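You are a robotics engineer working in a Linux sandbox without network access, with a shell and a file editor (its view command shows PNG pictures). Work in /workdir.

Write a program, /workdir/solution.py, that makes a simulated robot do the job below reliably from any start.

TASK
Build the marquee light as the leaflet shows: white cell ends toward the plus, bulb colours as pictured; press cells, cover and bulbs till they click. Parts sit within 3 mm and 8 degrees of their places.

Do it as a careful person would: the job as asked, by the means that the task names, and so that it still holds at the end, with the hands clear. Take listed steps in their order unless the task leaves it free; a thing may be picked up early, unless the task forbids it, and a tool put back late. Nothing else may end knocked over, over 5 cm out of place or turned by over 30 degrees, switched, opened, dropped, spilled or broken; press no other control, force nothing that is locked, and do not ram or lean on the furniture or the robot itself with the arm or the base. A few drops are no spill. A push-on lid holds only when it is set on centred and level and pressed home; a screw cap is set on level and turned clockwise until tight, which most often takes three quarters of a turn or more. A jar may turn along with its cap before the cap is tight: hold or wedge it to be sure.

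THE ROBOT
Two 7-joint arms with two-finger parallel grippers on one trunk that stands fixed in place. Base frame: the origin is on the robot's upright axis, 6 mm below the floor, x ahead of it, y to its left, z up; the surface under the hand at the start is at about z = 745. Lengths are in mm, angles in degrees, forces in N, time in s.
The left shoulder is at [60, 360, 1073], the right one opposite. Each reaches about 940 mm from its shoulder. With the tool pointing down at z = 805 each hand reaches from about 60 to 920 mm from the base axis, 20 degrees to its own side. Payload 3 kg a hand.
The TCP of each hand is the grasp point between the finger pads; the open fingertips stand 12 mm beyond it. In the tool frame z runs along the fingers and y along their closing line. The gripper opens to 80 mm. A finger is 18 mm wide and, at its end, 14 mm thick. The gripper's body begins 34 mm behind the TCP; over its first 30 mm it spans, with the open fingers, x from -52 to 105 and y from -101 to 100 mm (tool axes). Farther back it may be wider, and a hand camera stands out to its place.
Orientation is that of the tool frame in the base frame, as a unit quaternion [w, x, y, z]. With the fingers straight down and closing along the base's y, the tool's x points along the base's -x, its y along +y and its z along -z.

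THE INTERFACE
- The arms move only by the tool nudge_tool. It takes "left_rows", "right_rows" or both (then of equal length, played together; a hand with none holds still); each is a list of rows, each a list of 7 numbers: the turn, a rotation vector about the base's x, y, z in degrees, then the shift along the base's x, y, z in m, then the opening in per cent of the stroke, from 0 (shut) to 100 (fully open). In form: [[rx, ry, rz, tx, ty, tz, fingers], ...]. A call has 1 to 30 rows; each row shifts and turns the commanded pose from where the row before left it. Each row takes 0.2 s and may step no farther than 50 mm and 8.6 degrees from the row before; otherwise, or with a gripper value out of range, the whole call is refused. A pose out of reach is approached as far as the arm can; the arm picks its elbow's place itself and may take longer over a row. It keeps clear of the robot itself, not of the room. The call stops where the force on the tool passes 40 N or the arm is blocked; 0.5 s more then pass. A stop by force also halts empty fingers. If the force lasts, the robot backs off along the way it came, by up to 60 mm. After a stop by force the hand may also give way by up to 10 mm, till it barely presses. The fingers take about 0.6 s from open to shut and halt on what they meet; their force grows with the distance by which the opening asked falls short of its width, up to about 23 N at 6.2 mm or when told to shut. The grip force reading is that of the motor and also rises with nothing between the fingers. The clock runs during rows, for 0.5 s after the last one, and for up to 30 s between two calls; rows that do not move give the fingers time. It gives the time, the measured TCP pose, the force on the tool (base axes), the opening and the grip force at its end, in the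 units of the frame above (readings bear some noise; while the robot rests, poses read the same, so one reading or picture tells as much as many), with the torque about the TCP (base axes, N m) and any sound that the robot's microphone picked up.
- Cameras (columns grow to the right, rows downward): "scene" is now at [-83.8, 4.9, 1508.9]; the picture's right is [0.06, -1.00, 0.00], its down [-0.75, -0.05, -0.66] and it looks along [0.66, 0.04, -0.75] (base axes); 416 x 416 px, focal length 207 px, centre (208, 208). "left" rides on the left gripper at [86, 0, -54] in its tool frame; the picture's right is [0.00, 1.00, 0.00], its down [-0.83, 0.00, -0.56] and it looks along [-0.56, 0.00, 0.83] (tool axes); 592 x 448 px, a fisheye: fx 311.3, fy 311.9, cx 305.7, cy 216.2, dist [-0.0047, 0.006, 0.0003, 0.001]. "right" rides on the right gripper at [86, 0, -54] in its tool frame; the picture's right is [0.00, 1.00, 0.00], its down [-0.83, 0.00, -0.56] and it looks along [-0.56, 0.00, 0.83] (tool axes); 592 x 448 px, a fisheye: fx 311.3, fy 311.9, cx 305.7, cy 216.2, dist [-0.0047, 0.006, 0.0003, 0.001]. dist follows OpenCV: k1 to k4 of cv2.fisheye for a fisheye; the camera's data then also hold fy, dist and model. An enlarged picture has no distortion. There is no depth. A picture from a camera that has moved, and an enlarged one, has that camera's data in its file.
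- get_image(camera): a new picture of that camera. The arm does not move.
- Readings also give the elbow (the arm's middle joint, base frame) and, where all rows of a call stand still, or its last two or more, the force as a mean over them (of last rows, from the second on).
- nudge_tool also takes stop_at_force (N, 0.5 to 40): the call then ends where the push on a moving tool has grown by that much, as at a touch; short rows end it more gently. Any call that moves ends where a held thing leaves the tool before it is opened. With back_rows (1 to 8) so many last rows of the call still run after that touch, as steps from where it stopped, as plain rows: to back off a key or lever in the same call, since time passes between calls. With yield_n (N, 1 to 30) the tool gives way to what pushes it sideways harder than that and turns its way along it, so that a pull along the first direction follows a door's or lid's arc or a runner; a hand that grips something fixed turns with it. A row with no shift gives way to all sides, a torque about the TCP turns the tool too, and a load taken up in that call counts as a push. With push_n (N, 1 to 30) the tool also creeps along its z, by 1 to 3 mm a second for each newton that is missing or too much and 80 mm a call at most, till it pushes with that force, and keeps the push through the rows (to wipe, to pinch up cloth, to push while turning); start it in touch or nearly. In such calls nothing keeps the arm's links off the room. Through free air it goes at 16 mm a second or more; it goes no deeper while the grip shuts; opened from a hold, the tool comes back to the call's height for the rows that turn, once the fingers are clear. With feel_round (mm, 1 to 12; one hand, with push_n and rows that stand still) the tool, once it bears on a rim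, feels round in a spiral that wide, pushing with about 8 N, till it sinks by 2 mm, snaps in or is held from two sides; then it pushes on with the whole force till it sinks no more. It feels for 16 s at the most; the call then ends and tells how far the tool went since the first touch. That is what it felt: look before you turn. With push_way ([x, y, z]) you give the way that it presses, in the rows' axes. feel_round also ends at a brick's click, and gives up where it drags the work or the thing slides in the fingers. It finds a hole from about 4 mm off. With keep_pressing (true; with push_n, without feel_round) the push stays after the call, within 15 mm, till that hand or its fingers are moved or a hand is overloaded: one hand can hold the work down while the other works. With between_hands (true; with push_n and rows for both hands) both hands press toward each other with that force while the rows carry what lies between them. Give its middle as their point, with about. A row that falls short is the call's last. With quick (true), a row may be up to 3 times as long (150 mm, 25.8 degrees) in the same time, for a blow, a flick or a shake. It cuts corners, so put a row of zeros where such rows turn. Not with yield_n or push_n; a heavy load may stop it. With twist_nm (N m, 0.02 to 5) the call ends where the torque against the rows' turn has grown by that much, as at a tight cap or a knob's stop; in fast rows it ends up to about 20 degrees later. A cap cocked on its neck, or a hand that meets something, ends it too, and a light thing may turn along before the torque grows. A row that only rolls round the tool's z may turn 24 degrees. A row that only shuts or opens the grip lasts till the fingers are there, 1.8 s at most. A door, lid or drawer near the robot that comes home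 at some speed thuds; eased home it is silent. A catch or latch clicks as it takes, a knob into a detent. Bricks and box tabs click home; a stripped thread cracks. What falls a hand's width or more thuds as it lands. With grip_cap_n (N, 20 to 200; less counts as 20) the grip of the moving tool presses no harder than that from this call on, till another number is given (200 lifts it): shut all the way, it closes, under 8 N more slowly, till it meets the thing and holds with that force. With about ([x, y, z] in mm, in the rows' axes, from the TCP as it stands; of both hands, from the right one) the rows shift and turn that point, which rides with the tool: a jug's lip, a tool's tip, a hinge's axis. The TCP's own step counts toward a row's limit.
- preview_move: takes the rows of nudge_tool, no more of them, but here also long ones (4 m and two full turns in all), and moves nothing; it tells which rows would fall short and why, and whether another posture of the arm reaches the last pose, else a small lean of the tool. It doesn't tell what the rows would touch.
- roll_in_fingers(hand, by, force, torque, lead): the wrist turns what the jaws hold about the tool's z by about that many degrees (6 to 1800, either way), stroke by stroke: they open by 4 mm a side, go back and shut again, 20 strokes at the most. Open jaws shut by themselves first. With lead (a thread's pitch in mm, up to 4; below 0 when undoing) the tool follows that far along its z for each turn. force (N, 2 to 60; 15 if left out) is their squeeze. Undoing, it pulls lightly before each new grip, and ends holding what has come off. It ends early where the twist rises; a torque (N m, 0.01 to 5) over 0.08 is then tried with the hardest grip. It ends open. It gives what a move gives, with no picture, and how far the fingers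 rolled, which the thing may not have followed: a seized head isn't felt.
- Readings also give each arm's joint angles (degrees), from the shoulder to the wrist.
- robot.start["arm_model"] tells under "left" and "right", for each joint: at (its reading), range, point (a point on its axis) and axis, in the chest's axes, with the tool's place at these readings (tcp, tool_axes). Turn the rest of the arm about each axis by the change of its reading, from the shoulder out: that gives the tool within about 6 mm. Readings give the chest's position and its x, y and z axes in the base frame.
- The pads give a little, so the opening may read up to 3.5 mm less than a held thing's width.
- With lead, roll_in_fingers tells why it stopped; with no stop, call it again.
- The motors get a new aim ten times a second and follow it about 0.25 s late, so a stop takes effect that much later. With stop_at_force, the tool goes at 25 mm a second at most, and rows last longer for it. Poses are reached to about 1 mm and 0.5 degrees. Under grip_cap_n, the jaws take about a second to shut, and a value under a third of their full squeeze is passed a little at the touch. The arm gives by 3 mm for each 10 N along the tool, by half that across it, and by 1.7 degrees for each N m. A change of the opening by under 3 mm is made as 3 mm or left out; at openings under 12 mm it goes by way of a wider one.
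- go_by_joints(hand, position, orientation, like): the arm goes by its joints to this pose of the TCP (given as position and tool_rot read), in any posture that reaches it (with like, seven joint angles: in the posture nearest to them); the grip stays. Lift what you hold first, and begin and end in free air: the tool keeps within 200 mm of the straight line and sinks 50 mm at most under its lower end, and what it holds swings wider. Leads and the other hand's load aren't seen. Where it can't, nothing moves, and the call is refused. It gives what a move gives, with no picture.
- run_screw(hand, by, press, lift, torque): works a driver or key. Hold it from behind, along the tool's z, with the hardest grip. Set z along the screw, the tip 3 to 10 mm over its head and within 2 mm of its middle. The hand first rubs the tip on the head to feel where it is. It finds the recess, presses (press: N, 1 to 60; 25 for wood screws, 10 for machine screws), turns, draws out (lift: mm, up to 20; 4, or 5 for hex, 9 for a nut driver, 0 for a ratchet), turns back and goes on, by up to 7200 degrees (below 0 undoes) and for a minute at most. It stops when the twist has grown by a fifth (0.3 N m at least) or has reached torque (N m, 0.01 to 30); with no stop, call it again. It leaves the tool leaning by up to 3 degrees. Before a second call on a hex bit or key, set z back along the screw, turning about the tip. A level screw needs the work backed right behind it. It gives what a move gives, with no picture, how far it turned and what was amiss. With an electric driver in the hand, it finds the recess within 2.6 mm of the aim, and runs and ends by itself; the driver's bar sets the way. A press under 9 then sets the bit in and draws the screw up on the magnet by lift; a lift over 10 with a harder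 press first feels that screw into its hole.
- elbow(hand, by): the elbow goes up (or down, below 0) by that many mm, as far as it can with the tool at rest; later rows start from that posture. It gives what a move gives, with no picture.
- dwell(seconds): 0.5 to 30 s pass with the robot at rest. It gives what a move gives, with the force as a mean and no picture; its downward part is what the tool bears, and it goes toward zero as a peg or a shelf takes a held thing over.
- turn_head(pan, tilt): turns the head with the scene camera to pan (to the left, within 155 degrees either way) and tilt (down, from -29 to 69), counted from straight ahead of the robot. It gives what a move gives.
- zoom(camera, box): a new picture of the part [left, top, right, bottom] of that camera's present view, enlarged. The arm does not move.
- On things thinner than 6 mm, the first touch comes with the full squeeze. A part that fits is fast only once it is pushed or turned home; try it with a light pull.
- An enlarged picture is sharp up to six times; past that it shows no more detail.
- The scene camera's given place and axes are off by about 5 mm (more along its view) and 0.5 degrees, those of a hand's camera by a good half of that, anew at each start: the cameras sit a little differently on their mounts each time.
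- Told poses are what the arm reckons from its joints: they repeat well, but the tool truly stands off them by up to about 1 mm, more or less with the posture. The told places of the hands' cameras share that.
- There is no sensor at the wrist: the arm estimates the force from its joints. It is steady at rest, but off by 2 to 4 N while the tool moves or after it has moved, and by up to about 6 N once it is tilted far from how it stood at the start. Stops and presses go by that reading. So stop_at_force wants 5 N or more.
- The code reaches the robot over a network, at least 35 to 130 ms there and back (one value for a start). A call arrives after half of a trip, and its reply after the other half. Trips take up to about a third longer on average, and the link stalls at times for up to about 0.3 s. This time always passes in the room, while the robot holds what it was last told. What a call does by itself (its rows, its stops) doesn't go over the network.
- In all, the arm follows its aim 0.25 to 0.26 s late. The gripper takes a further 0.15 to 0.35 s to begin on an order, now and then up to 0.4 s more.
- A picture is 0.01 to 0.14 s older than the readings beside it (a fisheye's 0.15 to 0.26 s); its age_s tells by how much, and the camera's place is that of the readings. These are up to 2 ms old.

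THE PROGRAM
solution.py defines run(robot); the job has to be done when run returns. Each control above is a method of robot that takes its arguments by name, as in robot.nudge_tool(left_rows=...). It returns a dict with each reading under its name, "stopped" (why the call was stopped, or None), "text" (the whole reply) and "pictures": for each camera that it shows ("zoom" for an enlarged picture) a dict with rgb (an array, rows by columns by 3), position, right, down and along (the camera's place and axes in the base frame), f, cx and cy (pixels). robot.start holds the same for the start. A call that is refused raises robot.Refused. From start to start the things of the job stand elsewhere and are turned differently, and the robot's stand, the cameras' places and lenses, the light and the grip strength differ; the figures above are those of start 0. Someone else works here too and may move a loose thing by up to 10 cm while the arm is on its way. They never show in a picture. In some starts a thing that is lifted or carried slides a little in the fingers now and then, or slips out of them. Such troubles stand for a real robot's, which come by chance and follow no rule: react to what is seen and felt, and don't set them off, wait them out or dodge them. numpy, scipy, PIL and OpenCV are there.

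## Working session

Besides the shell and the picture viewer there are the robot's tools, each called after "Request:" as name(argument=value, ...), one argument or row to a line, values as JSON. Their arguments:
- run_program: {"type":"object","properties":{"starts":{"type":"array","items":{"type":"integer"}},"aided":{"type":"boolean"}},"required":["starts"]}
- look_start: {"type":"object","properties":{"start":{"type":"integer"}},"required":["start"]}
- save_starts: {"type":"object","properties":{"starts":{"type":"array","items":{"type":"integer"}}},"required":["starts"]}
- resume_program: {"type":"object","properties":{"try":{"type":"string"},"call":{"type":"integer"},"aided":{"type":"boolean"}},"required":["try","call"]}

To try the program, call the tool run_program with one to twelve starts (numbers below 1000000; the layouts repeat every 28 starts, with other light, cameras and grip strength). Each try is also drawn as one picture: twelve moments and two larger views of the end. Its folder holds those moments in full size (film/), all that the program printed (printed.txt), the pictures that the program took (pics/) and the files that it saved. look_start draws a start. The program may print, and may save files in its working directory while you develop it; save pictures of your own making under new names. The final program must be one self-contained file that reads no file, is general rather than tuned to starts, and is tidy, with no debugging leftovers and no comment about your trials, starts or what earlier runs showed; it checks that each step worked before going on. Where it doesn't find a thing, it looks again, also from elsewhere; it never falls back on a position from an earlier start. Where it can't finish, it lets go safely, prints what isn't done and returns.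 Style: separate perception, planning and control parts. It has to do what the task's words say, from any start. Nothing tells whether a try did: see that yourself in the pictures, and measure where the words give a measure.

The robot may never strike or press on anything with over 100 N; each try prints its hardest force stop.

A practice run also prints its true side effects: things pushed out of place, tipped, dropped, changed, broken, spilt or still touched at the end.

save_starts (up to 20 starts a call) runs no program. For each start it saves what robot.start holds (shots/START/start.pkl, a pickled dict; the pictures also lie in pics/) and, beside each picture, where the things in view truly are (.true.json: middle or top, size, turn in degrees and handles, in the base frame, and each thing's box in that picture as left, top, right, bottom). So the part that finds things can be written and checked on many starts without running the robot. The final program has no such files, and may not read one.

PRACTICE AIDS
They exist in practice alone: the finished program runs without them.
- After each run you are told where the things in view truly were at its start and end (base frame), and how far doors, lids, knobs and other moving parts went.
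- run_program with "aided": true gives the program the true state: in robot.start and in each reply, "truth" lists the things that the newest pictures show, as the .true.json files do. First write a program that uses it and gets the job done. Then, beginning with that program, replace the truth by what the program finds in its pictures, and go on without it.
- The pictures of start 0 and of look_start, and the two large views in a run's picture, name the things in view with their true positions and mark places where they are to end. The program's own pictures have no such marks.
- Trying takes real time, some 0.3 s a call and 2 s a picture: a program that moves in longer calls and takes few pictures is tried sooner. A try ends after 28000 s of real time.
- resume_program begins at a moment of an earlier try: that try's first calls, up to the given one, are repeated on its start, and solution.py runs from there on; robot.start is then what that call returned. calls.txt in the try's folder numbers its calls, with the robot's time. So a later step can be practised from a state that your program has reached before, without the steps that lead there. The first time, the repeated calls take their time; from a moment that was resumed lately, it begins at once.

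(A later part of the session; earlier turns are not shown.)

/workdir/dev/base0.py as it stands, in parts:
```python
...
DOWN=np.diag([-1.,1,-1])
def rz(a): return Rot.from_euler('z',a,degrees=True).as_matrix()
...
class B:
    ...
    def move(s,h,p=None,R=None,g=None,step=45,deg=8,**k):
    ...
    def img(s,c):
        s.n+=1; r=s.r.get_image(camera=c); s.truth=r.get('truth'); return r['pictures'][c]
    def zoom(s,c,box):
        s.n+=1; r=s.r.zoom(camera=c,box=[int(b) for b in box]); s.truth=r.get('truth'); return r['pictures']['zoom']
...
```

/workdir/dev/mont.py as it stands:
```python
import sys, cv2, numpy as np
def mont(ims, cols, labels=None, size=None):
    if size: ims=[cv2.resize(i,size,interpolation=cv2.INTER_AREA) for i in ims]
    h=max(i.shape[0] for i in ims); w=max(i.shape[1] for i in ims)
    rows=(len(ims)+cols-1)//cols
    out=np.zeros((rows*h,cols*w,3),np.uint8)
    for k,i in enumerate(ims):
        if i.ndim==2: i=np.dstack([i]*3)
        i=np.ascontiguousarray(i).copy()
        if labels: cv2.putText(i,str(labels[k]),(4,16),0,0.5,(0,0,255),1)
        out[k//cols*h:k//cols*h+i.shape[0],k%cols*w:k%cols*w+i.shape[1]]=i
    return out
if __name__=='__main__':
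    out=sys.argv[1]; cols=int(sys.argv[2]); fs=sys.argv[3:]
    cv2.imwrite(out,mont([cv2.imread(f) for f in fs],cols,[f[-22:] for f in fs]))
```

View /workdir/v/a.png

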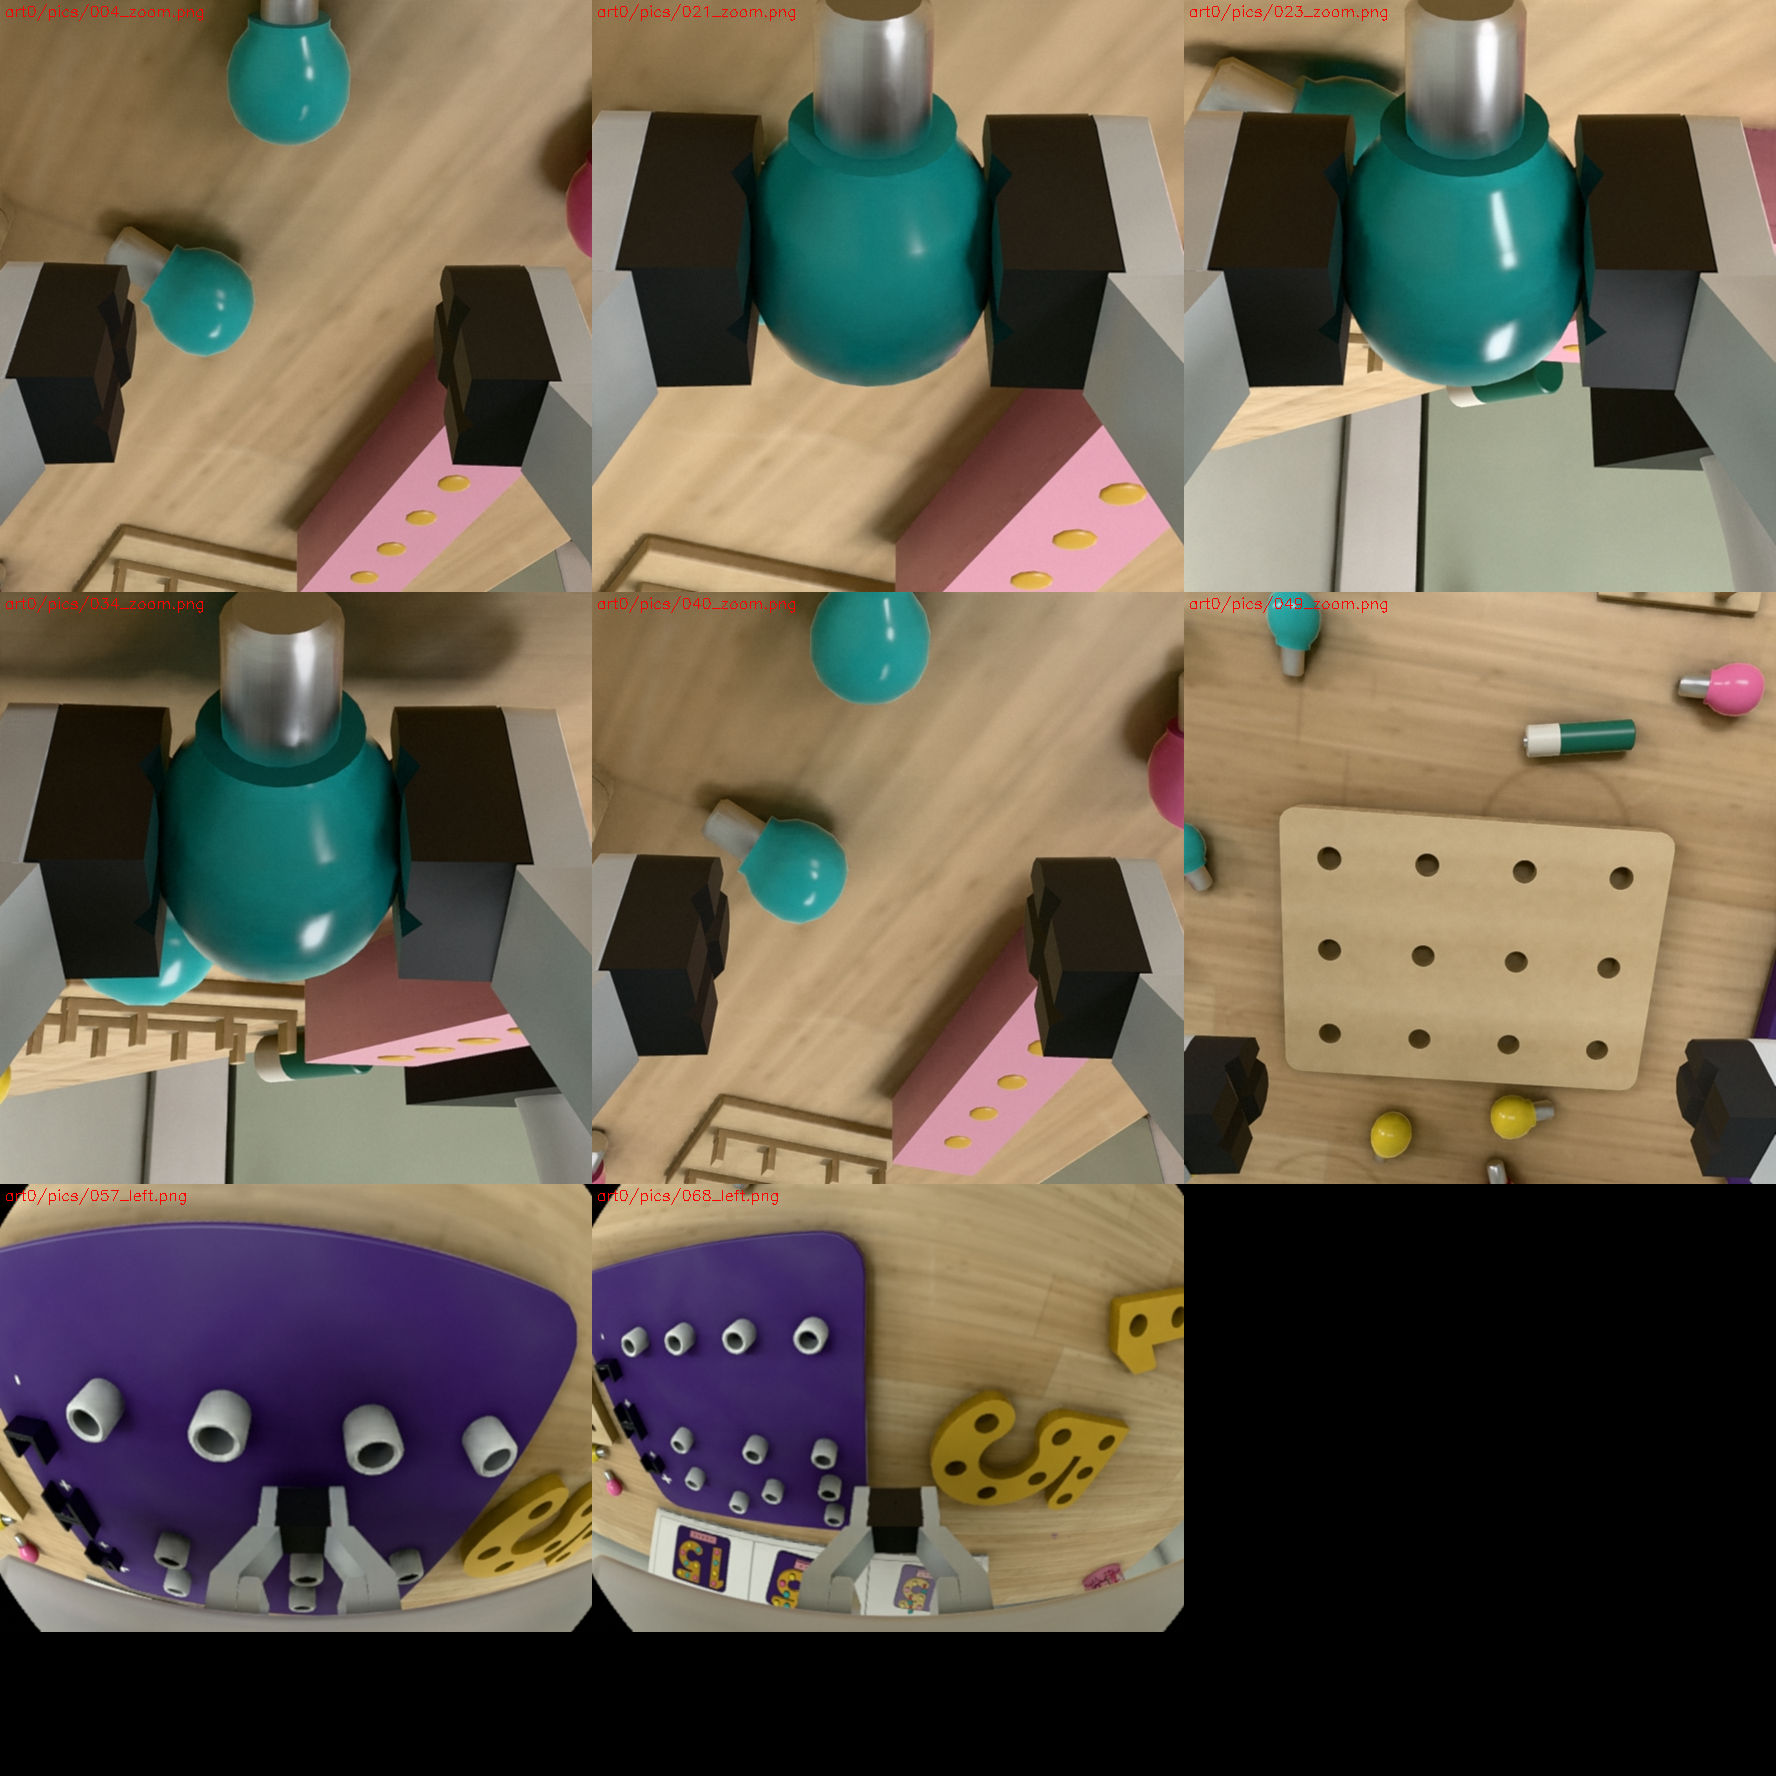

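```bash
cd /workdir; cat > dev/e3.py <<'E'
def run(robot):
    b=B(robot)
    pan,tilt=b.s['head pan, tilt']
    for p in (80,-70,150):
        r=robot.turn_head(pan=p,tilt=35)
        if not r['pictures']: b.img('scene')
E
cat dev/base0.py dev/e3.py > solution.py
```

```text
(no output)
```

Request:
run_program(
  starts=[4,25],
)

```text
start 4: the program ran to its end; ended at 8 s after 6 calls; force stops 0; side effects: none; picture: runs/006_start4/film.png
truly, at the start (base frame, mm): marquee board middle [568.0, 494.0, 756.0], turned -60.0 degrees; gold numeral one middle [584.0, 868.0, 747.0], turned -145.0 degrees; gold numeral five middle [347.0, 676.0, 747.0], turned -99.0 degrees; pink globe bulb middle [785.0, 420.0, 750.0], turned 146.0 degrees; yellow globe bulb middle [398.0, 454.0, 750.0], turned 79.0 degrees; teal globe bulb middle [499.0, 211.0, 750.0], turned -132.0 degrees; pink globe bulb middle [960.0, 382.0, 750.0], turned -168.0 degrees; yellow globe bulb middle [747.0, 511.0, 750.0], turned 95.0 degrees; teal globe bulb middle [678.0, 610.0, 750.0], turned -159.0 degrees; pink globe bulb middle [658.0, 175.0, 750.0], turned 29.0 degrees; yellow globe bulb middle [860.0, 331.0, 750.0], turned 33.0 degrees; teal globe bulb middle [850.0, 94.0, 750.0], turned -85.0 degrees; pink globe bulb middle [919.0, 222.0, 750.0], turned 44.0 degrees; yellow globe bulb middle [448.0, 384.0, 750.0], turned 83.0 degrees; teal globe bulb middle [656.0, 105.0, 750.0], turned -169.0 degrees; light cell middle [465.0, 265.0, 748.0], turned 122.0 degrees
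truly, at the end (base frame, mm): marquee board middle [568.0, 494.0, 756.0], turned -60.0 degrees; gold numeral one middle [584.0, 868.0, 747.0], turned -145.0 degrees; gold numeral five middle [347.0, 676.0, 747.0], turned -99.0 degrees; pink globe bulb middle [785.0, 420.0, 750.0], turned 146.0 degrees; yellow globe bulb middle [398.0, 454.0, 750.0], turned 79.0 degrees; teal globe bulb middle [499.0, 211.0, 750.0], turned -132.0 degrees; pink globe bulb middle [960.0, 382.0, 750.0], turned -168.0 degrees; yellow globe bulb middle [747.0, 511.0, 750.0], turned 95.0 degrees; teal globe bulb middle [678.0, 610.0, 750.0], turned -159.0 degrees; pink globe bulb middle [658.0, 175.0, 750.0], turned 29.0 degrees; yellow globe bulb middle [860.0, 331.0, 750.0], turned 33.0 degrees; teal globe bulb middle [850.0, 94.0, 750.0], turned -85.0 degrees; pink globe bulb middle [919.0, 222.0, 750.0], turned 44.0 degrees; yellow globe bulb middle [448.0, 384.0, 750.0], turned 83.0 degrees; teal globe bulb middle [656.0, 105.0, 750.0], turned -169.0 degrees; light cell middle [465.0, 265.0, 748.0], turned 122.0 degrees

start 25: the program ran to its end; ended at 9 s after 6 calls; force stops 0; side effects: none; picture: runs/006_start25/film.png
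truly, at the start (base frame, mm): marquee board middle [554.0, -86.0, 746.0], turned -3.0 degrees; gold numeral one middle [704.0, 251.0, 737.0], turned 21.0 degrees; gold numeral five middle [822.0, 45.0, 737.0], turned -7.0 degrees; pink globe bulb middle [781.0, -431.0, 741.0], turned -171.0 degrees; yellow globe bulb middle [503.0, -389.0, 741.0], turned 53.0 degrees; teal globe bulb middle [399.0, -421.0, 741.0], turned -114.0 degrees; pink globe bulb middle [824.0, -207.0, 741.0], turned 65.0 degrees; yellow globe bulb middle [644.0, -587.0, 741.0], turned 89.0 degrees; teal globe bulb middle [453.0, -546.0, 741.0], turned 22.0 degrees; pink globe bulb middle [704.0, -530.0, 741.0], turned 153.0 degrees; yellow globe bulb middle [567.0, -545.0, 741.0], turned -109.0 degrees; teal globe bulb middle [799.0, -292.0, 741.0], turned 153.0 degrees; pink globe bulb middle [790.0, -139.0, 741.0], turned -16.0 degrees; yellow globe bulb middle [543.0, -445.0, 741.0], turned -87.0 degrees; teal globe bulb middle [462.0, -454.0, 741.0], turned -71.0 degrees; light cell middle [430.0, -366.0, 738.0], turned -20.0 degrees
truly, at the end (base frame, mm): marquee board middle [554.0, -86.0, 746.0], turned -3.0 degrees; gold numeral one middle [704.0, 251.0, 737.0], turned 21.0 degrees; gold numeral five middle [822.0, 45.0, 737.0], turned -7.0 degrees; pink globe bulb middle [781.0, -431.0, 741.0], turned -171.0 degrees; yellow globe bulb middle [503.0, -389.0, 741.0], turned 53.0 degrees; teal globe bulb middle [399.0, -421.0, 741.0], turned -114.0 degrees; pink globe bulb middle [824.0, -207.0, 741.0], turned 65.0 degrees; yellow globe bulb middle [644.0, -587.0, 741.0], turned 89.0 degrees; teal globe bulb middle [453.0, -546.0, 741.0], turned 22.0 degrees; pink globe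 bulb middle [704.0, -530.0, 741.0], turned 153.0 degrees; yellow globe bulb middle [567.0, -545.0, 741.0], turned -109.0 degrees; teal globe bulb middle [799.0, -292.0, 741.0], turned 153.0 degrees; pink globe bulb middle [790.0, -139.0, 741.0], turned -16.0 degrees; yellow globe bulb middle [543.0, -445.0, 741.0], turned -87.0 degrees; teal globe bulb middle [462.0, -454.0, 741.0], turned -71.0 degrees; light cell middle [430.0, -366.0, 738.0], turned -20.0 degrees
```

```bash
cd /workdir; python3 dev/mont.py v/a.png 4 runs/006*/pics/*scene.png runs/007*/pics/*scene.png
```

```text
[ WARN:0@0.037] global loadsave.cpp:275 findDecoder imread_('runs/007*/pics/*scene.png'): can't open/read file: check file path/integrity
Traceback (most recent call last):
  File "/workdir/dev/mont.py", line 15, in <module>
    cv2.imwrite(out,mont([cv2.imread(f) for f in fs],cols,[f[-22:] for f in fs]))
                    ~~~~^^^^^^^^^^^^^^^^^^^^^^^^^^^^^^^^^^^^^^^^^^^^^^^^^^^^^^^^
  File "/workdir/dev/mont.py", line 4, in mont
    h=max(i.shape[0] for i in ims); w=max(i.shape[1] for i in ims)
  File "/workdir/dev/mont.py", line 4, in <genexpr>
    h=max(i.shape[0] for i in ims); w=max(i.shape[1] for i in ims)
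          ^^^^^^^
AttributeError: 'NoneType' object has no attribute 'shape'
```

View /workdir/v/a.png

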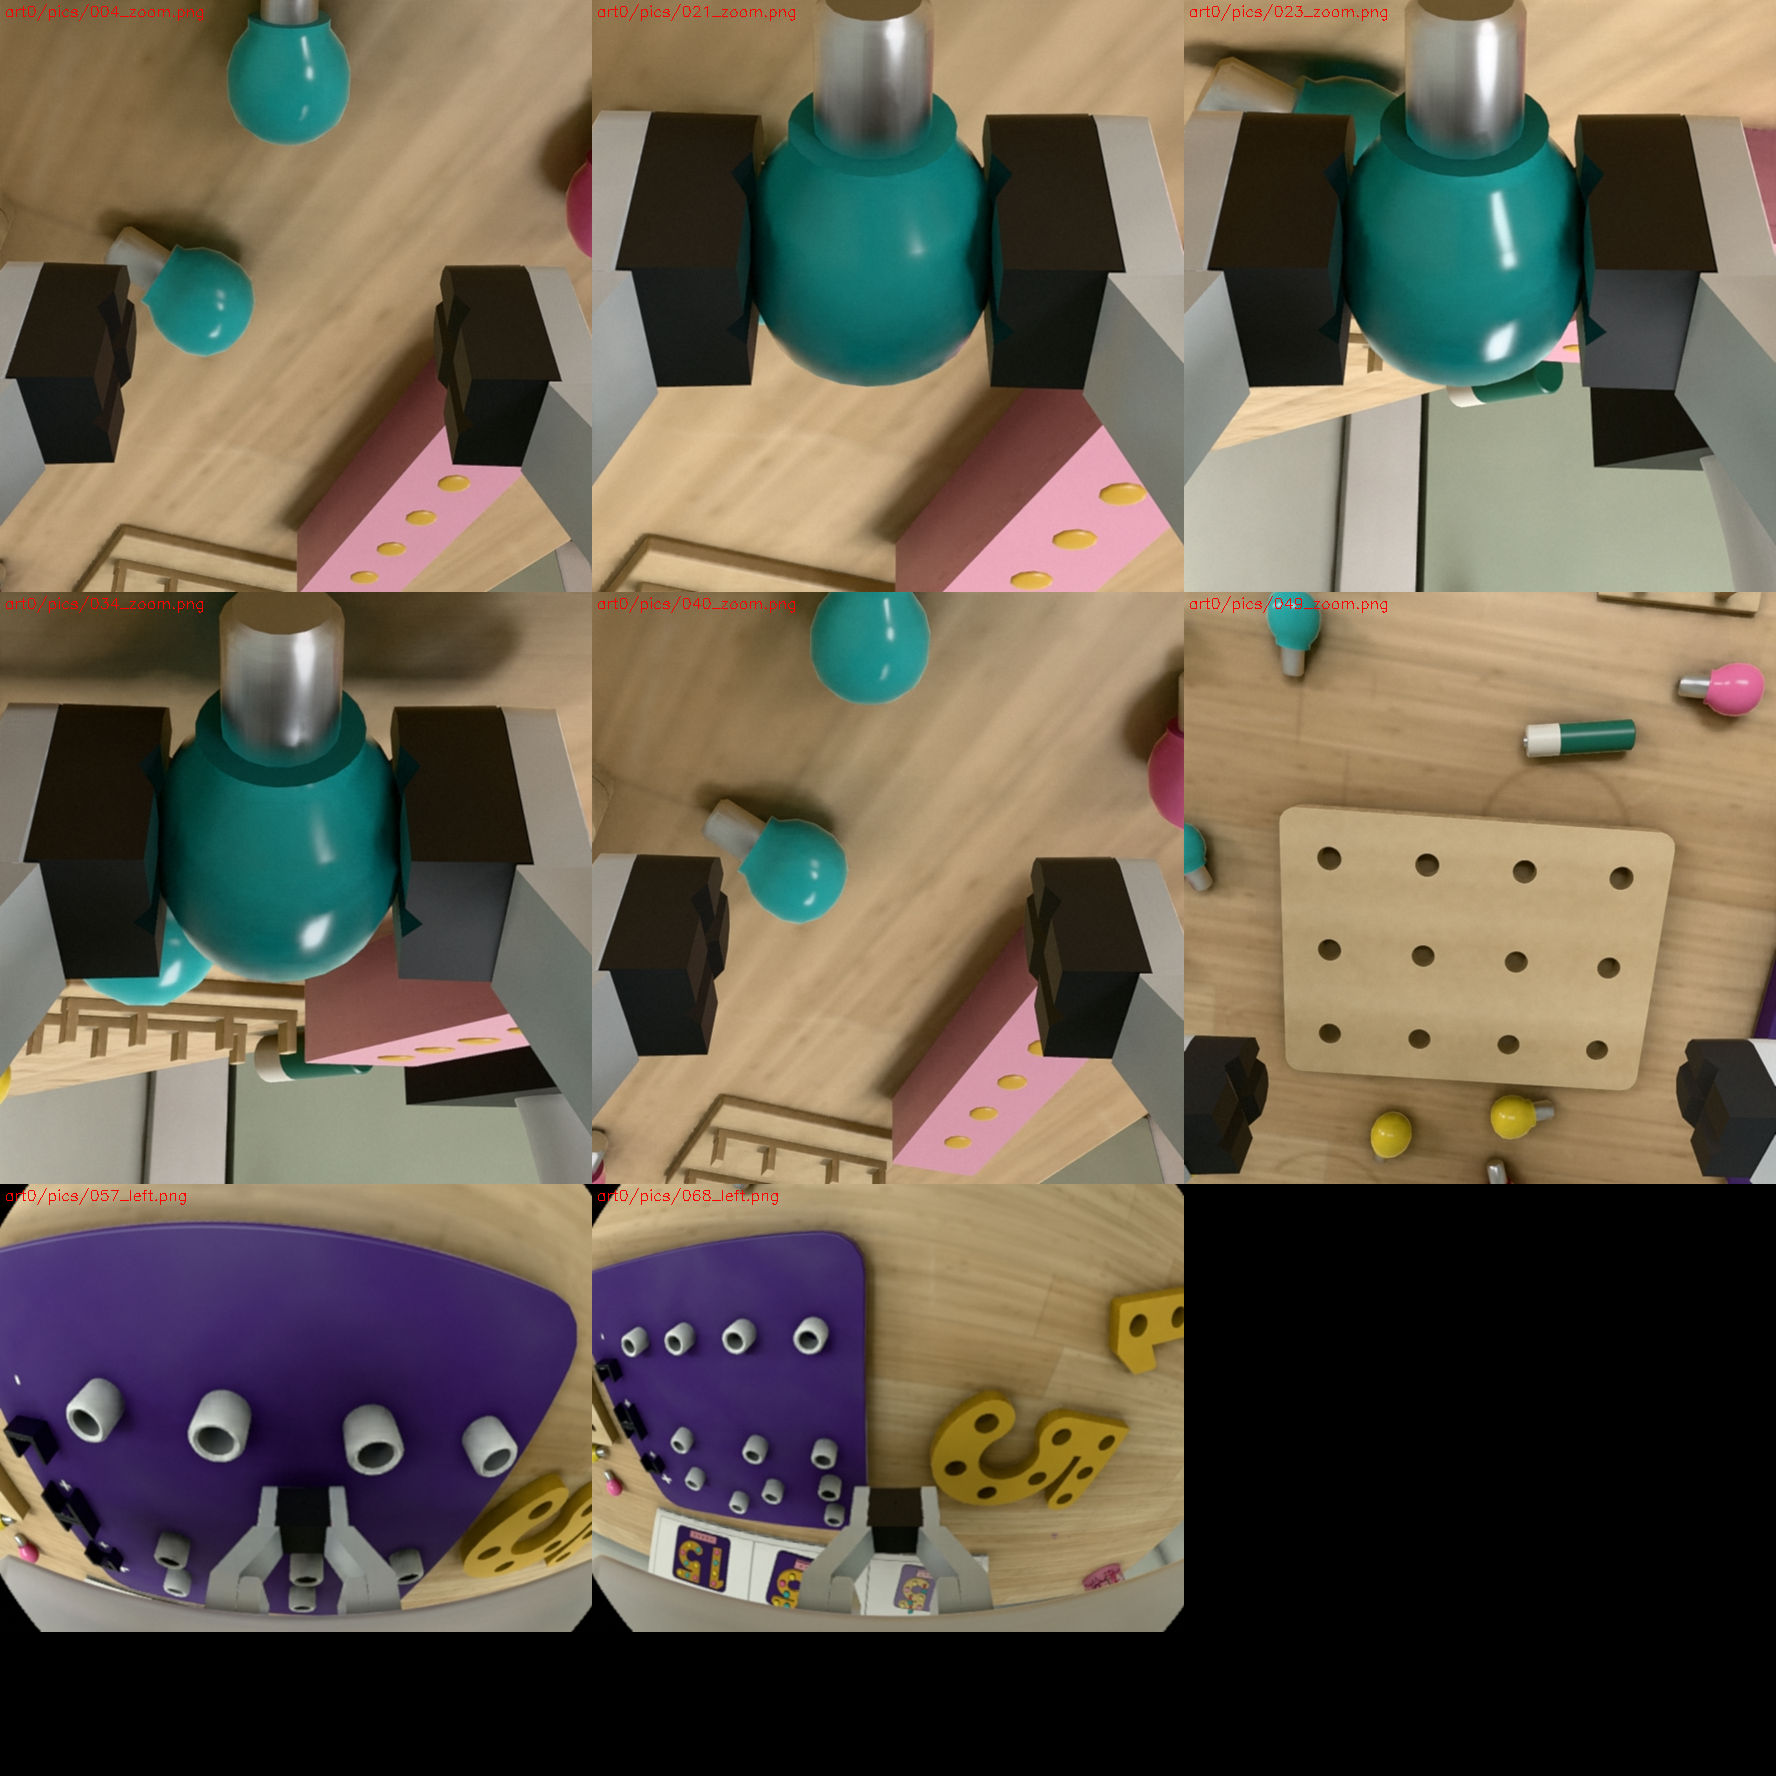

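```bash
cd /workdir; python3 dev/mont.py v/a.png 4 runs/006*/pics/*scene.png
```

```text
(no output)
```

View /workdir/v/a.png

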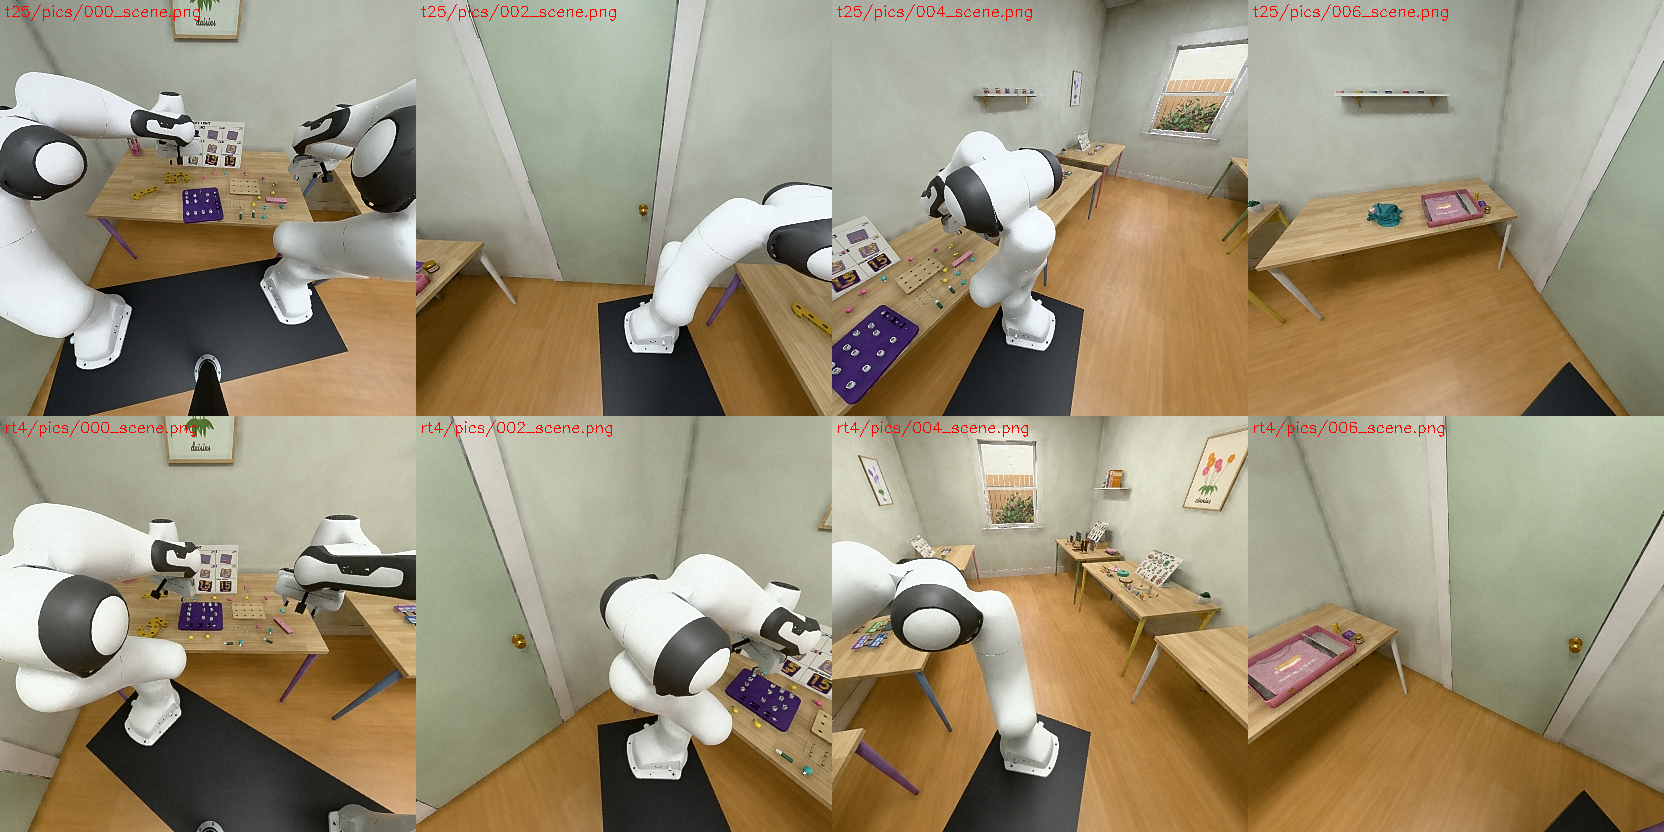

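```bash
cd /workdir; cat > dev/e4.py <<'E'
def proj(c,p):
    d=np.array(p)-c['position']; return np.array([c['cx']+c['f']*(d@c['right'])/(d@c['along']),c['cy']+c['f']*(d@c['down'])/(d@c['along'])])
def run(robot):
    b=B(robot)
    pan,tilt=b.s['head pan, tilt']
    bd=[t for t in b.s['truth'] if 'board' in t['name']][0]['centre']
    for h in ('left','right'): b.zoom(h,[136,215,476,445])
    for h,sg in (('left',1),('right',-1)):
        a=pan+sg*40
        b.move(h,np.array([60,360*sg,1000])+rz(a)@[420,0,0],rz(a)@DOWN)
    c=b.img('scene'); u,v=proj(c,bd)
    for du in (-75,5,70): b.zoom('scene',[u+du-50,v-48,u+du+50,v+52])
    b.zoom('scene',[u-30,v-80,u+45,v-5])
E
cat dev/base0.py dev/e4.py > solution.py
```

```text
(no output)
```

Request:
run_program(
  starts=[2,4,7,14,22,24,26,27],
  aided=true,
)

```text
start 2: the program ran to its end; ended at 6 s after 9 calls; force stops 0; side effects: none; picture: runs/007_start2/film.png
truly, at the start (base frame, mm): marquee board middle [649.0, 193.0, 764.0], turned 87.0 degrees; gold numeral one middle [641.0, 558.0, 755.0], turned -91.0 degrees; gold numeral five middle [568.0, 418.0, 755.0], turned 81.0 degrees; pink globe bulb middle [693.0, -256.0, 758.0], turned 174.0 degrees; yellow globe bulb middle [800.0, 116.0, 758.0], turned 154.0 degrees; teal globe bulb middle [532.0, -151.0, 758.0], turned 100.0 degrees; pink globe bulb middle [636.0, -234.0, 758.0], turned 37.0 degrees; yellow globe bulb middle [913.0, -99.0, 758.0], turned -3.0 degrees; teal globe bulb middle [410.0, -92.0, 758.0], turned 87.0 degrees; pink globe bulb middle [844.0, -193.0, 758.0], turned 28.0 degrees; yellow globe bulb middle [448.0, 35.0, 758.0], turned -158.0 degrees; teal globe bulb middle [466.0, -172.0, 758.0],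 turned 11.0 degrees; pink globe bulb middle [783.0, -174.0, 758.0], turned 15.0 degrees; yellow globe bulb middle [787.0, 26.0, 758.0], turned 47.0 degrees; teal globe bulb middle [472.0, 101.0, 758.0], turned -138.0 degrees; light cell middle [827.0, -112.0, 756.0], turned -50.0 degrees
truly, at the end (base frame, mm): marquee board middle [649.0, 193.0, 764.0], turned 87.0 degrees; gold numeral one middle [641.0, 558.0, 755.0], turned -91.0 degrees; gold numeral five middle [568.0, 418.0, 755.0], turned 81.0 degrees; pink globe bulb middle [693.0, -256.0, 758.0], turned 174.0 degrees; yellow globe bulb middle [800.0, 116.0, 758.0], turned 154.0 degrees; teal globe bulb middle [532.0, -151.0, 758.0], turned 100.0 degrees; pink globe bulb middle [636.0, -234.0, 758.0], turned 37.0 degrees; yellow globe bulb middle [913.0, -99.0, 758.0], turned -3.0 degrees; teal globe bulb middle [410.0, -92.0, 758.0], turned 87.0 degrees; pink globe bulb middle [844.0, -193.0, 758.0], turned 28.0 degrees; yellow globe bulb middle [448.0, 35.0, 758.0], turned -158.0 degrees; teal globe bulb middle [466.0, -172.0, 758.0], turned 11.0 degrees; pink globe bulb middle [783.0, -174.0, 758.0], turned 15.0 degrees; yellow globe bulb middle [787.0, 26.0, 758.0], turned 47.0 degrees; teal globe bulb middle [472.0, 101.0, 758.0], turned -138.0 degrees; light cell middle [827.0, -112.0, 756.0], turned -50.0 degrees

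start 4: the program ran to its end; ended at 6 s after 9 calls; force stops 0; side effects: none; picture: runs/007_start4/film.png
truly, at the start (base frame, mm): marquee board middle [568.0, 494.0, 756.0], turned -60.0 degrees; gold numeral one middle [584.0, 868.0, 747.0], turned -145.0 degrees; gold numeral five middle [347.0, 676.0, 747.0], turned -99.0 degrees; pink globe bulb middle [785.0, 420.0, 750.0], turned 146.0 degrees; yellow globe bulb middle [398.0, 454.0, 750.0], turned 79.0 degrees; teal globe bulb middle [499.0, 211.0, 750.0], turned -132.0 degrees; pink globe bulb middle [960.0, 382.0, 750.0], turned -168.0 degrees; yellow globe bulb middle [747.0, 511.0, 750.0], turned 95.0 degrees; teal globe bulb middle [678.0, 610.0, 750.0], turned -159.0 degrees; pink globe bulb middle [658.0, 175.0, 750.0], turned 29.0 degrees; yellow globe bulb middle [860.0, 331.0, 750.0], turned 33.0 degrees; teal globe bulb middle [850.0, 94.0, 750.0], turned -85.0 degrees; pink globe bulb middle [919.0, 222.0, 750.0], turned 44.0 degrees; yellow globe bulb middle [448.0, 384.0, 750.0], turned 83.0 degrees; teal globe bulb middle [656.0, 105.0, 750.0], turned -169.0 degrees; light cell middle [465.0, 265.0, 748.0], turned 122.0 degrees
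truly, at the end (base frame, mm): marquee board middle [568.0, 494.0, 756.0], turned -60.0 degrees; gold numeral one middle [584.0, 868.0, 747.0], turned -145.0 degrees; gold numeral five middle [347.0, 676.0, 747.0], turned -99.0 degrees; pink globe bulb middle [785.0, 420.0, 750.0], turned 146.0 degrees; yellow globe bulb middle [398.0, 454.0, 750.0], turned 79.0 degrees; teal globe bulb middle [499.0, 211.0, 750.0], turned -132.0 degrees; pink globe bulb middle [960.0, 382.0, 750.0], turned -168.0 degrees; yellow globe bulb middle [747.0, 511.0, 750.0], turned 95.0 degrees; teal globe bulb middle [678.0, 610.0, 750.0], turned -159.0 degrees; pink globe bulb middle [658.0, 175.0, 750.0], turned 29.0 degrees; yellow globe bulb middle [860.0, 331.0, 750.0], turned 33.0 degrees; teal globe bulb middle [850.0, 94.0, 750.0], turned -85.0 degrees; pink globe bulb middle [919.0, 222.0, 750.0], turned 44.0 degrees; yellow globe bulb middle [448.0, 384.0, 750.0], turned 83.0 degrees; teal globe bulb middle [656.0, 105.0, 750.0], turned -169.0 degrees; light cell middle [465.0, 265.0, 748.0], turned 122.0 degrees

start 7: the program ran to its end; ended at 6 s after 9 calls; force stops 0; side effects: none; picture: runs/007_start7/film.png
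truly, at the start (base frame, mm): marquee board middle [778.0, 139.0, 753.0], turned 175.0 degrees; gold numeral one middle [665.0, 499.0, 744.0], turned -36.0 degrees; gold numeral five middle [881.0, 373.0, 744.0], turned -5.0 degrees; pink globe bulb middle [769.0, -301.0, 748.0], turned 116.0 degrees; yellow globe bulb middle [691.0, -327.0, 748.0], turned -59.0 degrees; teal globe bulb middle [782.0, -175.0, 760.0], turned -96.0 degrees; pink globe bulb middle [504.0, -157.0, 747.0], turned 73.0 degrees; yellow globe bulb middle [887.0, -202.0, 748.0], turned -107.0 degrees; pink globe bulb middle [582.0, 99.0, 747.0], turned 177.0 degrees; yellow globe bulb middle [511.0, -254.0, 748.0], turned 78.0 degrees; teal globe bulb middle [642.0, -301.0, 748.0], turned -82.0 degrees; pink globe bulb middle [522.0, -107.0, 747.0], turned -14.0 degrees; yellow globe bulb middle [701.0, -5.0, 748.0], turned -24.0 degrees; teal globe bulb middle [557.0, -175.0, 748.0], turned -8.0 degrees; light cell middle [590.0, 5.0, 745.0], turned 50.0 degrees; light cell middle [509.0, -328.0, 745.0], turned -100.0 degrees
truly, at the end (base frame, mm): marquee board middle [778.0, 139.0, 753.0], turned 175.0 degrees; gold numeral one middle [665.0, 499.0, 744.0], turned -36.0 degrees; gold numeral five middle [881.0, 373.0, 744.0], turned -5.0 degrees; pink globe bulb middle [769.0, -301.0, 748.0], turned 116.0 degrees; yellow globe bulb middle [691.0, -327.0, 748.0], turned -59.0 degrees; teal globe bulb middle [782.0, -175.0, 760.0], turned -96.0 degrees; pink globe bulb middle [504.0, -157.0, 747.0], turned 73.0 degrees; yellow globe bulb middle [887.0, -202.0, 748.0], turned -107.0 degrees; teal globe bulb middle [896.0, -122.0, 747.0], turned 97.0 degrees; pink globe bulb middle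 [582.0, 99.0, 747.0], turned 177.0 degrees; yellow globe bulb middle [511.0, -254.0, 748.0], turned 78.0 degrees; teal globe bulb middle [642.0, -301.0, 748.0], turned -82.0 degrees; pink globe bulb middle [522.0, -107.0, 747.0], turned -14.0 degrees; yellow globe bulb middle [701.0, -5.0, 748.0], turned -24.0 degrees; teal globe bulb middle [557.0, -175.0, 748.0], turned -8.0 degrees; light cell middle [590.0, 5.0, 745.0], turned 50.0 degrees

start 14: the program ran to its end; ended at 6 s after 9 calls; force stops 0; side effects: none; picture: runs/007_start14/film.png
truly, at the start (base frame, mm): marquee board middle [430.0, 271.0, 762.0], turned 83.0 degrees; gold numeral one middle [536.0, 744.0, 753.0], turned 34.0 degrees; gold numeral five middle [525.0, 510.0, 753.0], turned -70.0 degrees; pink globe bulb middle [335.0, 77.0, 756.0], turned 59.0 degrees; yellow globe bulb middle [499.0, 87.0, 756.0], turned -138.0 degrees; teal globe bulb middle [728.0, -43.0, 756.0], turned -160.0 degrees; pink globe bulb middle [578.0, -207.0, 756.0], turned 149.0 degrees; yellow globe bulb middle [408.0, -220.0, 756.0], turned -82.0 degrees; teal globe bulb middle [343.0, -177.0, 756.0], turned 0.0 degrees; pink globe bulb middle [538.0, -161.0, 756.0], turned -64.0 degrees; yellow globe bulb middle [666.0, -17.0, 756.0], turned -82.0 degrees; teal globe bulb middle [706.0, -87.0, 756.0], turned -10.0 degrees; pink globe bulb middle [722.0, 102.0, 756.0], turned 31.0 degrees; yellow globe bulb middle [672.0, -184.0, 756.0], turned 142.0 degrees; teal globe bulb middle [284.0, 87.0, 756.0], turned -80.0 degrees; light cell middle [381.0, -34.0, 754.0], turned 174.0 degrees
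truly, at the end (base frame, mm): marquee board middle [430.0, 271.0, 762.0], turned 83.0 degrees; gold numeral one middle [536.0, 744.0, 753.0], turned 34.0 degrees; gold numeral five middle [525.0, 510.0, 753.0], turned -70.0 degrees; pink globe bulb middle [335.0, 77.0, 756.0], turned 59.0 degrees; yellow globe bulb middle [499.0, 87.0, 756.0], turned -138.0 degrees; teal globe bulb middle [728.0, -43.0, 756.0], turned -160.0 degrees; pink globe bulb middle [578.0, -207.0, 756.0], turned 149.0 degrees; yellow globe bulb middle [408.0, -220.0, 756.0], turned -82.0 degrees; teal globe bulb middle [343.0, -177.0, 756.0], turned 0.0 degrees; pink globe bulb middle [538.0, -161.0, 756.0], turned -64.0 degrees; yellow globe bulb middle [666.0, -17.0, 756.0], turned -82.0 degrees; teal globe bulb middle [706.0, -87.0, 756.0], turned -10.0 degrees; pink globe bulb middle [722.0, 102.0, 756.0], turned 31.0 degrees; yellow globe bulb middle [672.0, -184.0, 756.0], turned 142.0 degrees; teal globe bulb middle [284.0, 87.0, 756.0], turned -80.0 degrees; light cell middle [381.0, -34.0, 754.0], turned 174.0 degrees

start 22: the program ran to its end; ended at 8 s after 9 calls; force stops 0; side effects: none; picture: runs/007_start22/film.png
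truly, at the start (base frame, mm): marquee board middle [677.0, -62.0, 749.0], turned 73.0 degrees; gold numeral one middle [928.0, 243.0, 740.0], turned -83.0 degrees; gold numeral five middle [677.0, 229.0, 740.0], turned -28.0 degrees; pink globe bulb middle [415.0, -480.0, 743.0], turned 142.0 degrees; yellow globe bulb middle [737.0, -248.0, 743.0], turned 100.0 degrees; teal globe bulb middle [808.0, -481.0, 743.0], turned 164.0 degrees; pink globe bulb middle [507.0, -97.0, 743.0], turned -17.0 degrees; yellow globe bulb middle [784.0, -395.0, 743.0], turned -63.0 degrees; teal globe bulb middle [811.0, -174.0, 743.0], turned 54.0 degrees; pink globe bulb middle [499.0, -375.0, 743.0], turned 103.0 degrees; yellow globe bulb middle [417.0, -310.0, 743.0], turned -121.0 degrees; teal globe bulb middle [429.0, -246.0, 743.0], turned 178.0 degrees; pink globe bulb middle [802.0, -324.0, 743.0], turned 129.0 degrees; yellow globe bulb middle [739.0, -541.0, 743.0], turned -164.0 degrees; teal globe bulb middle [464.0, -199.0, 743.0], turned 16.0 degrees; light cell middle [831.0, -271.0, 741.0], turned -32.0 degrees
truly, at the end (base frame, mm): marquee board middle [677.0, -62.0, 749.0], turned 73.0 degrees; gold numeral one middle [928.0, 243.0, 740.0], turned -83.0 degrees; gold numeral five middle [677.0, 229.0, 740.0], turned -28.0 degrees; pink globe bulb middle [415.0, -480.0, 743.0], turned 142.0 degrees; yellow globe bulb middle [737.0, -248.0, 743.0], turned 100.0 degrees; teal globe bulb middle [808.0, -481.0, 743.0], turned 164.0 degrees; pink globe bulb middle [507.0, -97.0, 743.0], turned -17.0 degrees; yellow globe bulb middle [784.0, -395.0, 743.0], turned -63.0 degrees; teal globe bulb middle [811.0, -174.0, 743.0], turned 54.0 degrees; pink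 globe bulb middle [499.0, -375.0, 743.0], turned 103.0 degrees; yellow globe bulb middle [417.0, -310.0, 743.0], turned -121.0 degrees; teal globe bulb middle [429.0, -246.0, 743.0], turned 178.0 degrees; pink globe bulb middle [802.0, -324.0, 743.0], turned 129.0 degrees; yellow globe bulb middle [739.0, -541.0, 743.0], turned -164.0 degrees; teal globe bulb middle [464.0, -199.0, 743.0], turned 16.0 degrees; light cell middle [831.0, -271.0, 741.0], turned -32.0 degrees

start 24: the program ran to its end; ended at 7 s after 9 calls; force stops 0; side effects: none; picture: runs/007_start24/film.png
truly, at the start (base frame, mm): marquee board middle [664.0, 139.0, 764.0], turned -86.0 degrees; gold numeral one middle [733.0, 523.0, 755.0], turned -46.0 degrees; gold numeral five middle [532.0, 395.0, 755.0], turned -65.0 degrees; pink globe bulb middle [627.0, -185.0, 759.0], turned 50.0 degrees; yellow globe bulb middle [604.0, -267.0, 759.0], turned 129.0 degrees; teal globe bulb middle [820.0, 15.0, 759.0], turned -131.0 degrees; pink globe bulb middle [723.0, -313.0, 759.0], turned -67.0 degrees; yellow globe bulb middle [603.0, -18.0, 759.0], turned 169.0 degrees; teal globe bulb middle [473.0, -98.0, 759.0], turned -151.0 degrees; pink globe bulb middle [862.0, -231.0, 759.0], turned 94.0 degrees; yellow globe bulb middle [496.0, 99.0, 759.0], turned -20.0 degrees; teal globe bulb middle [612.0, -336.0, 759.0], turned 141.0 degrees; pink globe bulb middle [693.0, -20.0, 759.0], turned -6.0 degrees; yellow globe bulb middle [843.0, -51.0, 759.0], turned -175.0 degrees; teal globe bulb middle [850.0, -92.0, 759.0], turned 28.0 degrees; light cell middle [600.0, -78.0, 763.0], turned -83.0 degrees
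truly, at the end (base frame, mm): marquee board middle [664.0, 139.0, 764.0], turned -86.0 degrees; gold numeral one middle [733.0, 523.0, 755.0], turned -46.0 degrees; gold numeral five middle [532.0, 395.0, 755.0], turned -65.0 degrees; pink globe bulb middle [627.0, -185.0, 759.0], turned 50.0 degrees; yellow globe bulb middle [604.0, -267.0, 759.0], turned 129.0 degrees; teal globe bulb middle [820.0, 15.0, 759.0], turned -131.0 degrees; pink globe bulb middle [723.0, -313.0, 759.0], turned -67.0 degrees; yellow globe bulb middle [603.0, -18.0, 759.0], turned 169.0 degrees; teal globe bulb middle [473.0, -98.0, 759.0], turned -151.0 degrees; pink globe bulb middle [862.0, -231.0, 759.0], turned 94.0 degrees; yellow globe bulb middle [496.0, 99.0, 759.0], turned -20.0 degrees; teal globe bulb middle [612.0, -336.0, 759.0], turned 141.0 degrees; pink globe bulb middle [693.0, -20.0, 759.0], turned -6.0 degrees; yellow globe bulb middle [843.0, -51.0, 759.0], turned -175.0 degrees; teal globe bulb middle [850.0, -92.0, 759.0], turned 28.0 degrees; light cell middle [600.0, -78.0, 763.0], turned -83.0 degrees

start 26: the program ran to its end; ended at 7 s after 9 calls; force stops 0; side effects: none; picture: runs/007_start26/film.png
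truly, at the start (base frame, mm): marquee board middle [632.0, 273.0, 748.0], turned -87.0 degrees; gold numeral one middle [477.0, 468.0, 739.0], turned -92.0 degrees; gold numeral five middle [683.0, 502.0, 739.0], turned -96.0 degrees; pink globe bulb middle [881.0, 41.0, 742.0], turned 160.0 degrees; yellow globe bulb middle [445.0, 288.0, 742.0], turned 17.0 degrees; teal globe bulb middle [772.0, -146.0, 742.0], turned 55.0 degrees; pink globe bulb middle [684.0, -174.0, 742.0], turned -1.0 degrees; yellow globe bulb middle [450.0, 69.0, 742.0], turned 162.0 degrees; teal globe bulb middle [729.0, 65.0, 754.0], turned -90.0 degrees; pink globe bulb middle [452.0, -43.0, 742.0], turned -84.0 degrees; yellow globe bulb middle [560.0, -31.0, 742.0], turned -115.0 degrees; teal globe bulb middle [471.0, 157.0, 742.0], turned 42.0 degrees; pink globe bulb middle [841.0, 89.0, 742.0], turned -21.0 degrees; yellow globe bulb middle [827.0, -30.0, 742.0], turned -93.0 degrees; teal globe bulb middle [805.0, 147.0, 742.0], turned -34.0 degrees; light cell middle [506.0, 93.0, 742.0], turned 98.0 degrees
truly, at the end (base frame, mm): marquee board middle [632.0, 273.0, 748.0], turned -87.0 degrees; gold numeral one middle [477.0, 468.0, 739.0], turned -92.0 degrees; gold numeral five middle [683.0, 502.0, 739.0], turned -96.0 degrees; pink globe bulb middle [881.0, 41.0, 742.0], turned 160.0 degrees; yellow globe bulb middle [445.0, 288.0, 742.0], turned 17.0 degrees; teal globe bulb middle [772.0, -146.0, 742.0], turned 55.0 degrees; pink globe bulb middle [684.0, -174.0, 742.0], turned -1.0 degrees; yellow globe bulb middle [450.0, 69.0, 742.0], turned 162.0 degrees; teal globe bulb middle [729.0, 65.0, 754.0], turned -90.0 degrees; pink globe bulb middle [452.0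, -43.0, 742.0], turned -84.0 degrees; yellow globe bulb middle [560.0, -31.0, 742.0], turned -115.0 degrees; teal globe bulb middle [471.0, 157.0, 742.0], turned 42.0 degrees; pink globe bulb middle [841.0, 89.0, 742.0], turned -21.0 degrees; yellow globe bulb middle [827.0, -30.0, 742.0], turned -93.0 degrees; teal globe bulb middle [805.0, 147.0, 742.0], turned -34.0 degrees; light cell middle [506.0, 93.0, 742.0], turned 98.0 degrees

start 27: the program ran to its end; ended at 6 s after 9 calls; force stops 0; side effects: none; picture: runs/007_start27/film.png
truly, at the start (base frame, mm): marquee board middle [552.0, 334.0, 765.0], turned 104.0 degrees; gold numeral one middle [444.0, 792.0, 756.0], turned 91.0 degrees; gold numeral five middle [625.0, 662.0, 756.0], turned -142.0 degrees; pink globe bulb middle [533.0, 40.0, 759.0], turned -150.0 degrees; yellow globe bulb middle [729.0, 358.0, 759.0], turned -66.0 degrees; teal globe bulb middle [823.0, 37.0, 759.0], turned -26.0 degrees; pink globe bulb middle [608.0, 9.0, 759.0], turned -80.0 degrees; yellow globe bulb middle [488.0, -44.0, 759.0], turned -52.0 degrees; teal globe bulb middle [528.0, -20.0, 759.0], turned 133.0 degrees; pink globe bulb middle [406.0, 288.0, 759.0], turned 77.0 degrees; yellow globe bulb middle [709.0, -41.0, 759.0], turned -69.0 degrees; teal globe bulb middle [735.0, 269.0, 759.0], turned 47.0 degrees; pink globe bulb middle [784.0, 299.0, 759.0], turned -54.0 degrees; yellow globe bulb middle [678.0, 441.0, 759.0], turned -148.0 degrees; teal globe bulb middle [757.0, 424.0, 759.0], turned -35.0 degrees; light cell middle [510.0, 156.0, 761.0], turned 24.0 degrees
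truly, at the end (base frame, mm): marquee board middle [552.0, 334.0, 765.0], turned 104.0 degrees; gold numeral one middle [444.0, 792.0, 756.0], turned 91.0 degrees; gold numeral five middle [625.0, 662.0, 756.0], turned -142.0 degrees; pink globe bulb middle [533.0, 40.0, 759.0], turned -150.0 degrees; yellow globe bulb middle [729.0, 358.0, 759.0], turned -66.0 degrees; teal globe bulb middle [823.0, 37.0, 759.0], turned -26.0 degrees; pink globe bulb middle [608.0, 9.0, 759.0], turned -80.0 degrees; yellow globe bulb middle [488.0, -44.0, 759.0], turned -52.0 degrees; teal globe bulb middle [528.0, -20.0, 759.0], turned 133.0 degrees; pink globe bulb middle [406.0, 288.0, 759.0], turned 77.0 degrees; yellow globe bulb middle [709.0, -41.0, 759.0], turned -69.0 degrees; teal globe bulb middle [735.0, 269.0, 759.0], turned 47.0 degrees; pink globe bulb middle [784.0, 299.0, 759.0], turned -54.0 degrees; yellow globe bulb middle [678.0, 441.0, 759.0], turned -148.0 degrees; teal globe bulb middle [757.0, 424.0, 759.0], turned -35.0 degrees; light cell middle [510.0, 156.0, 761.0], turned 24.0 degrees
```

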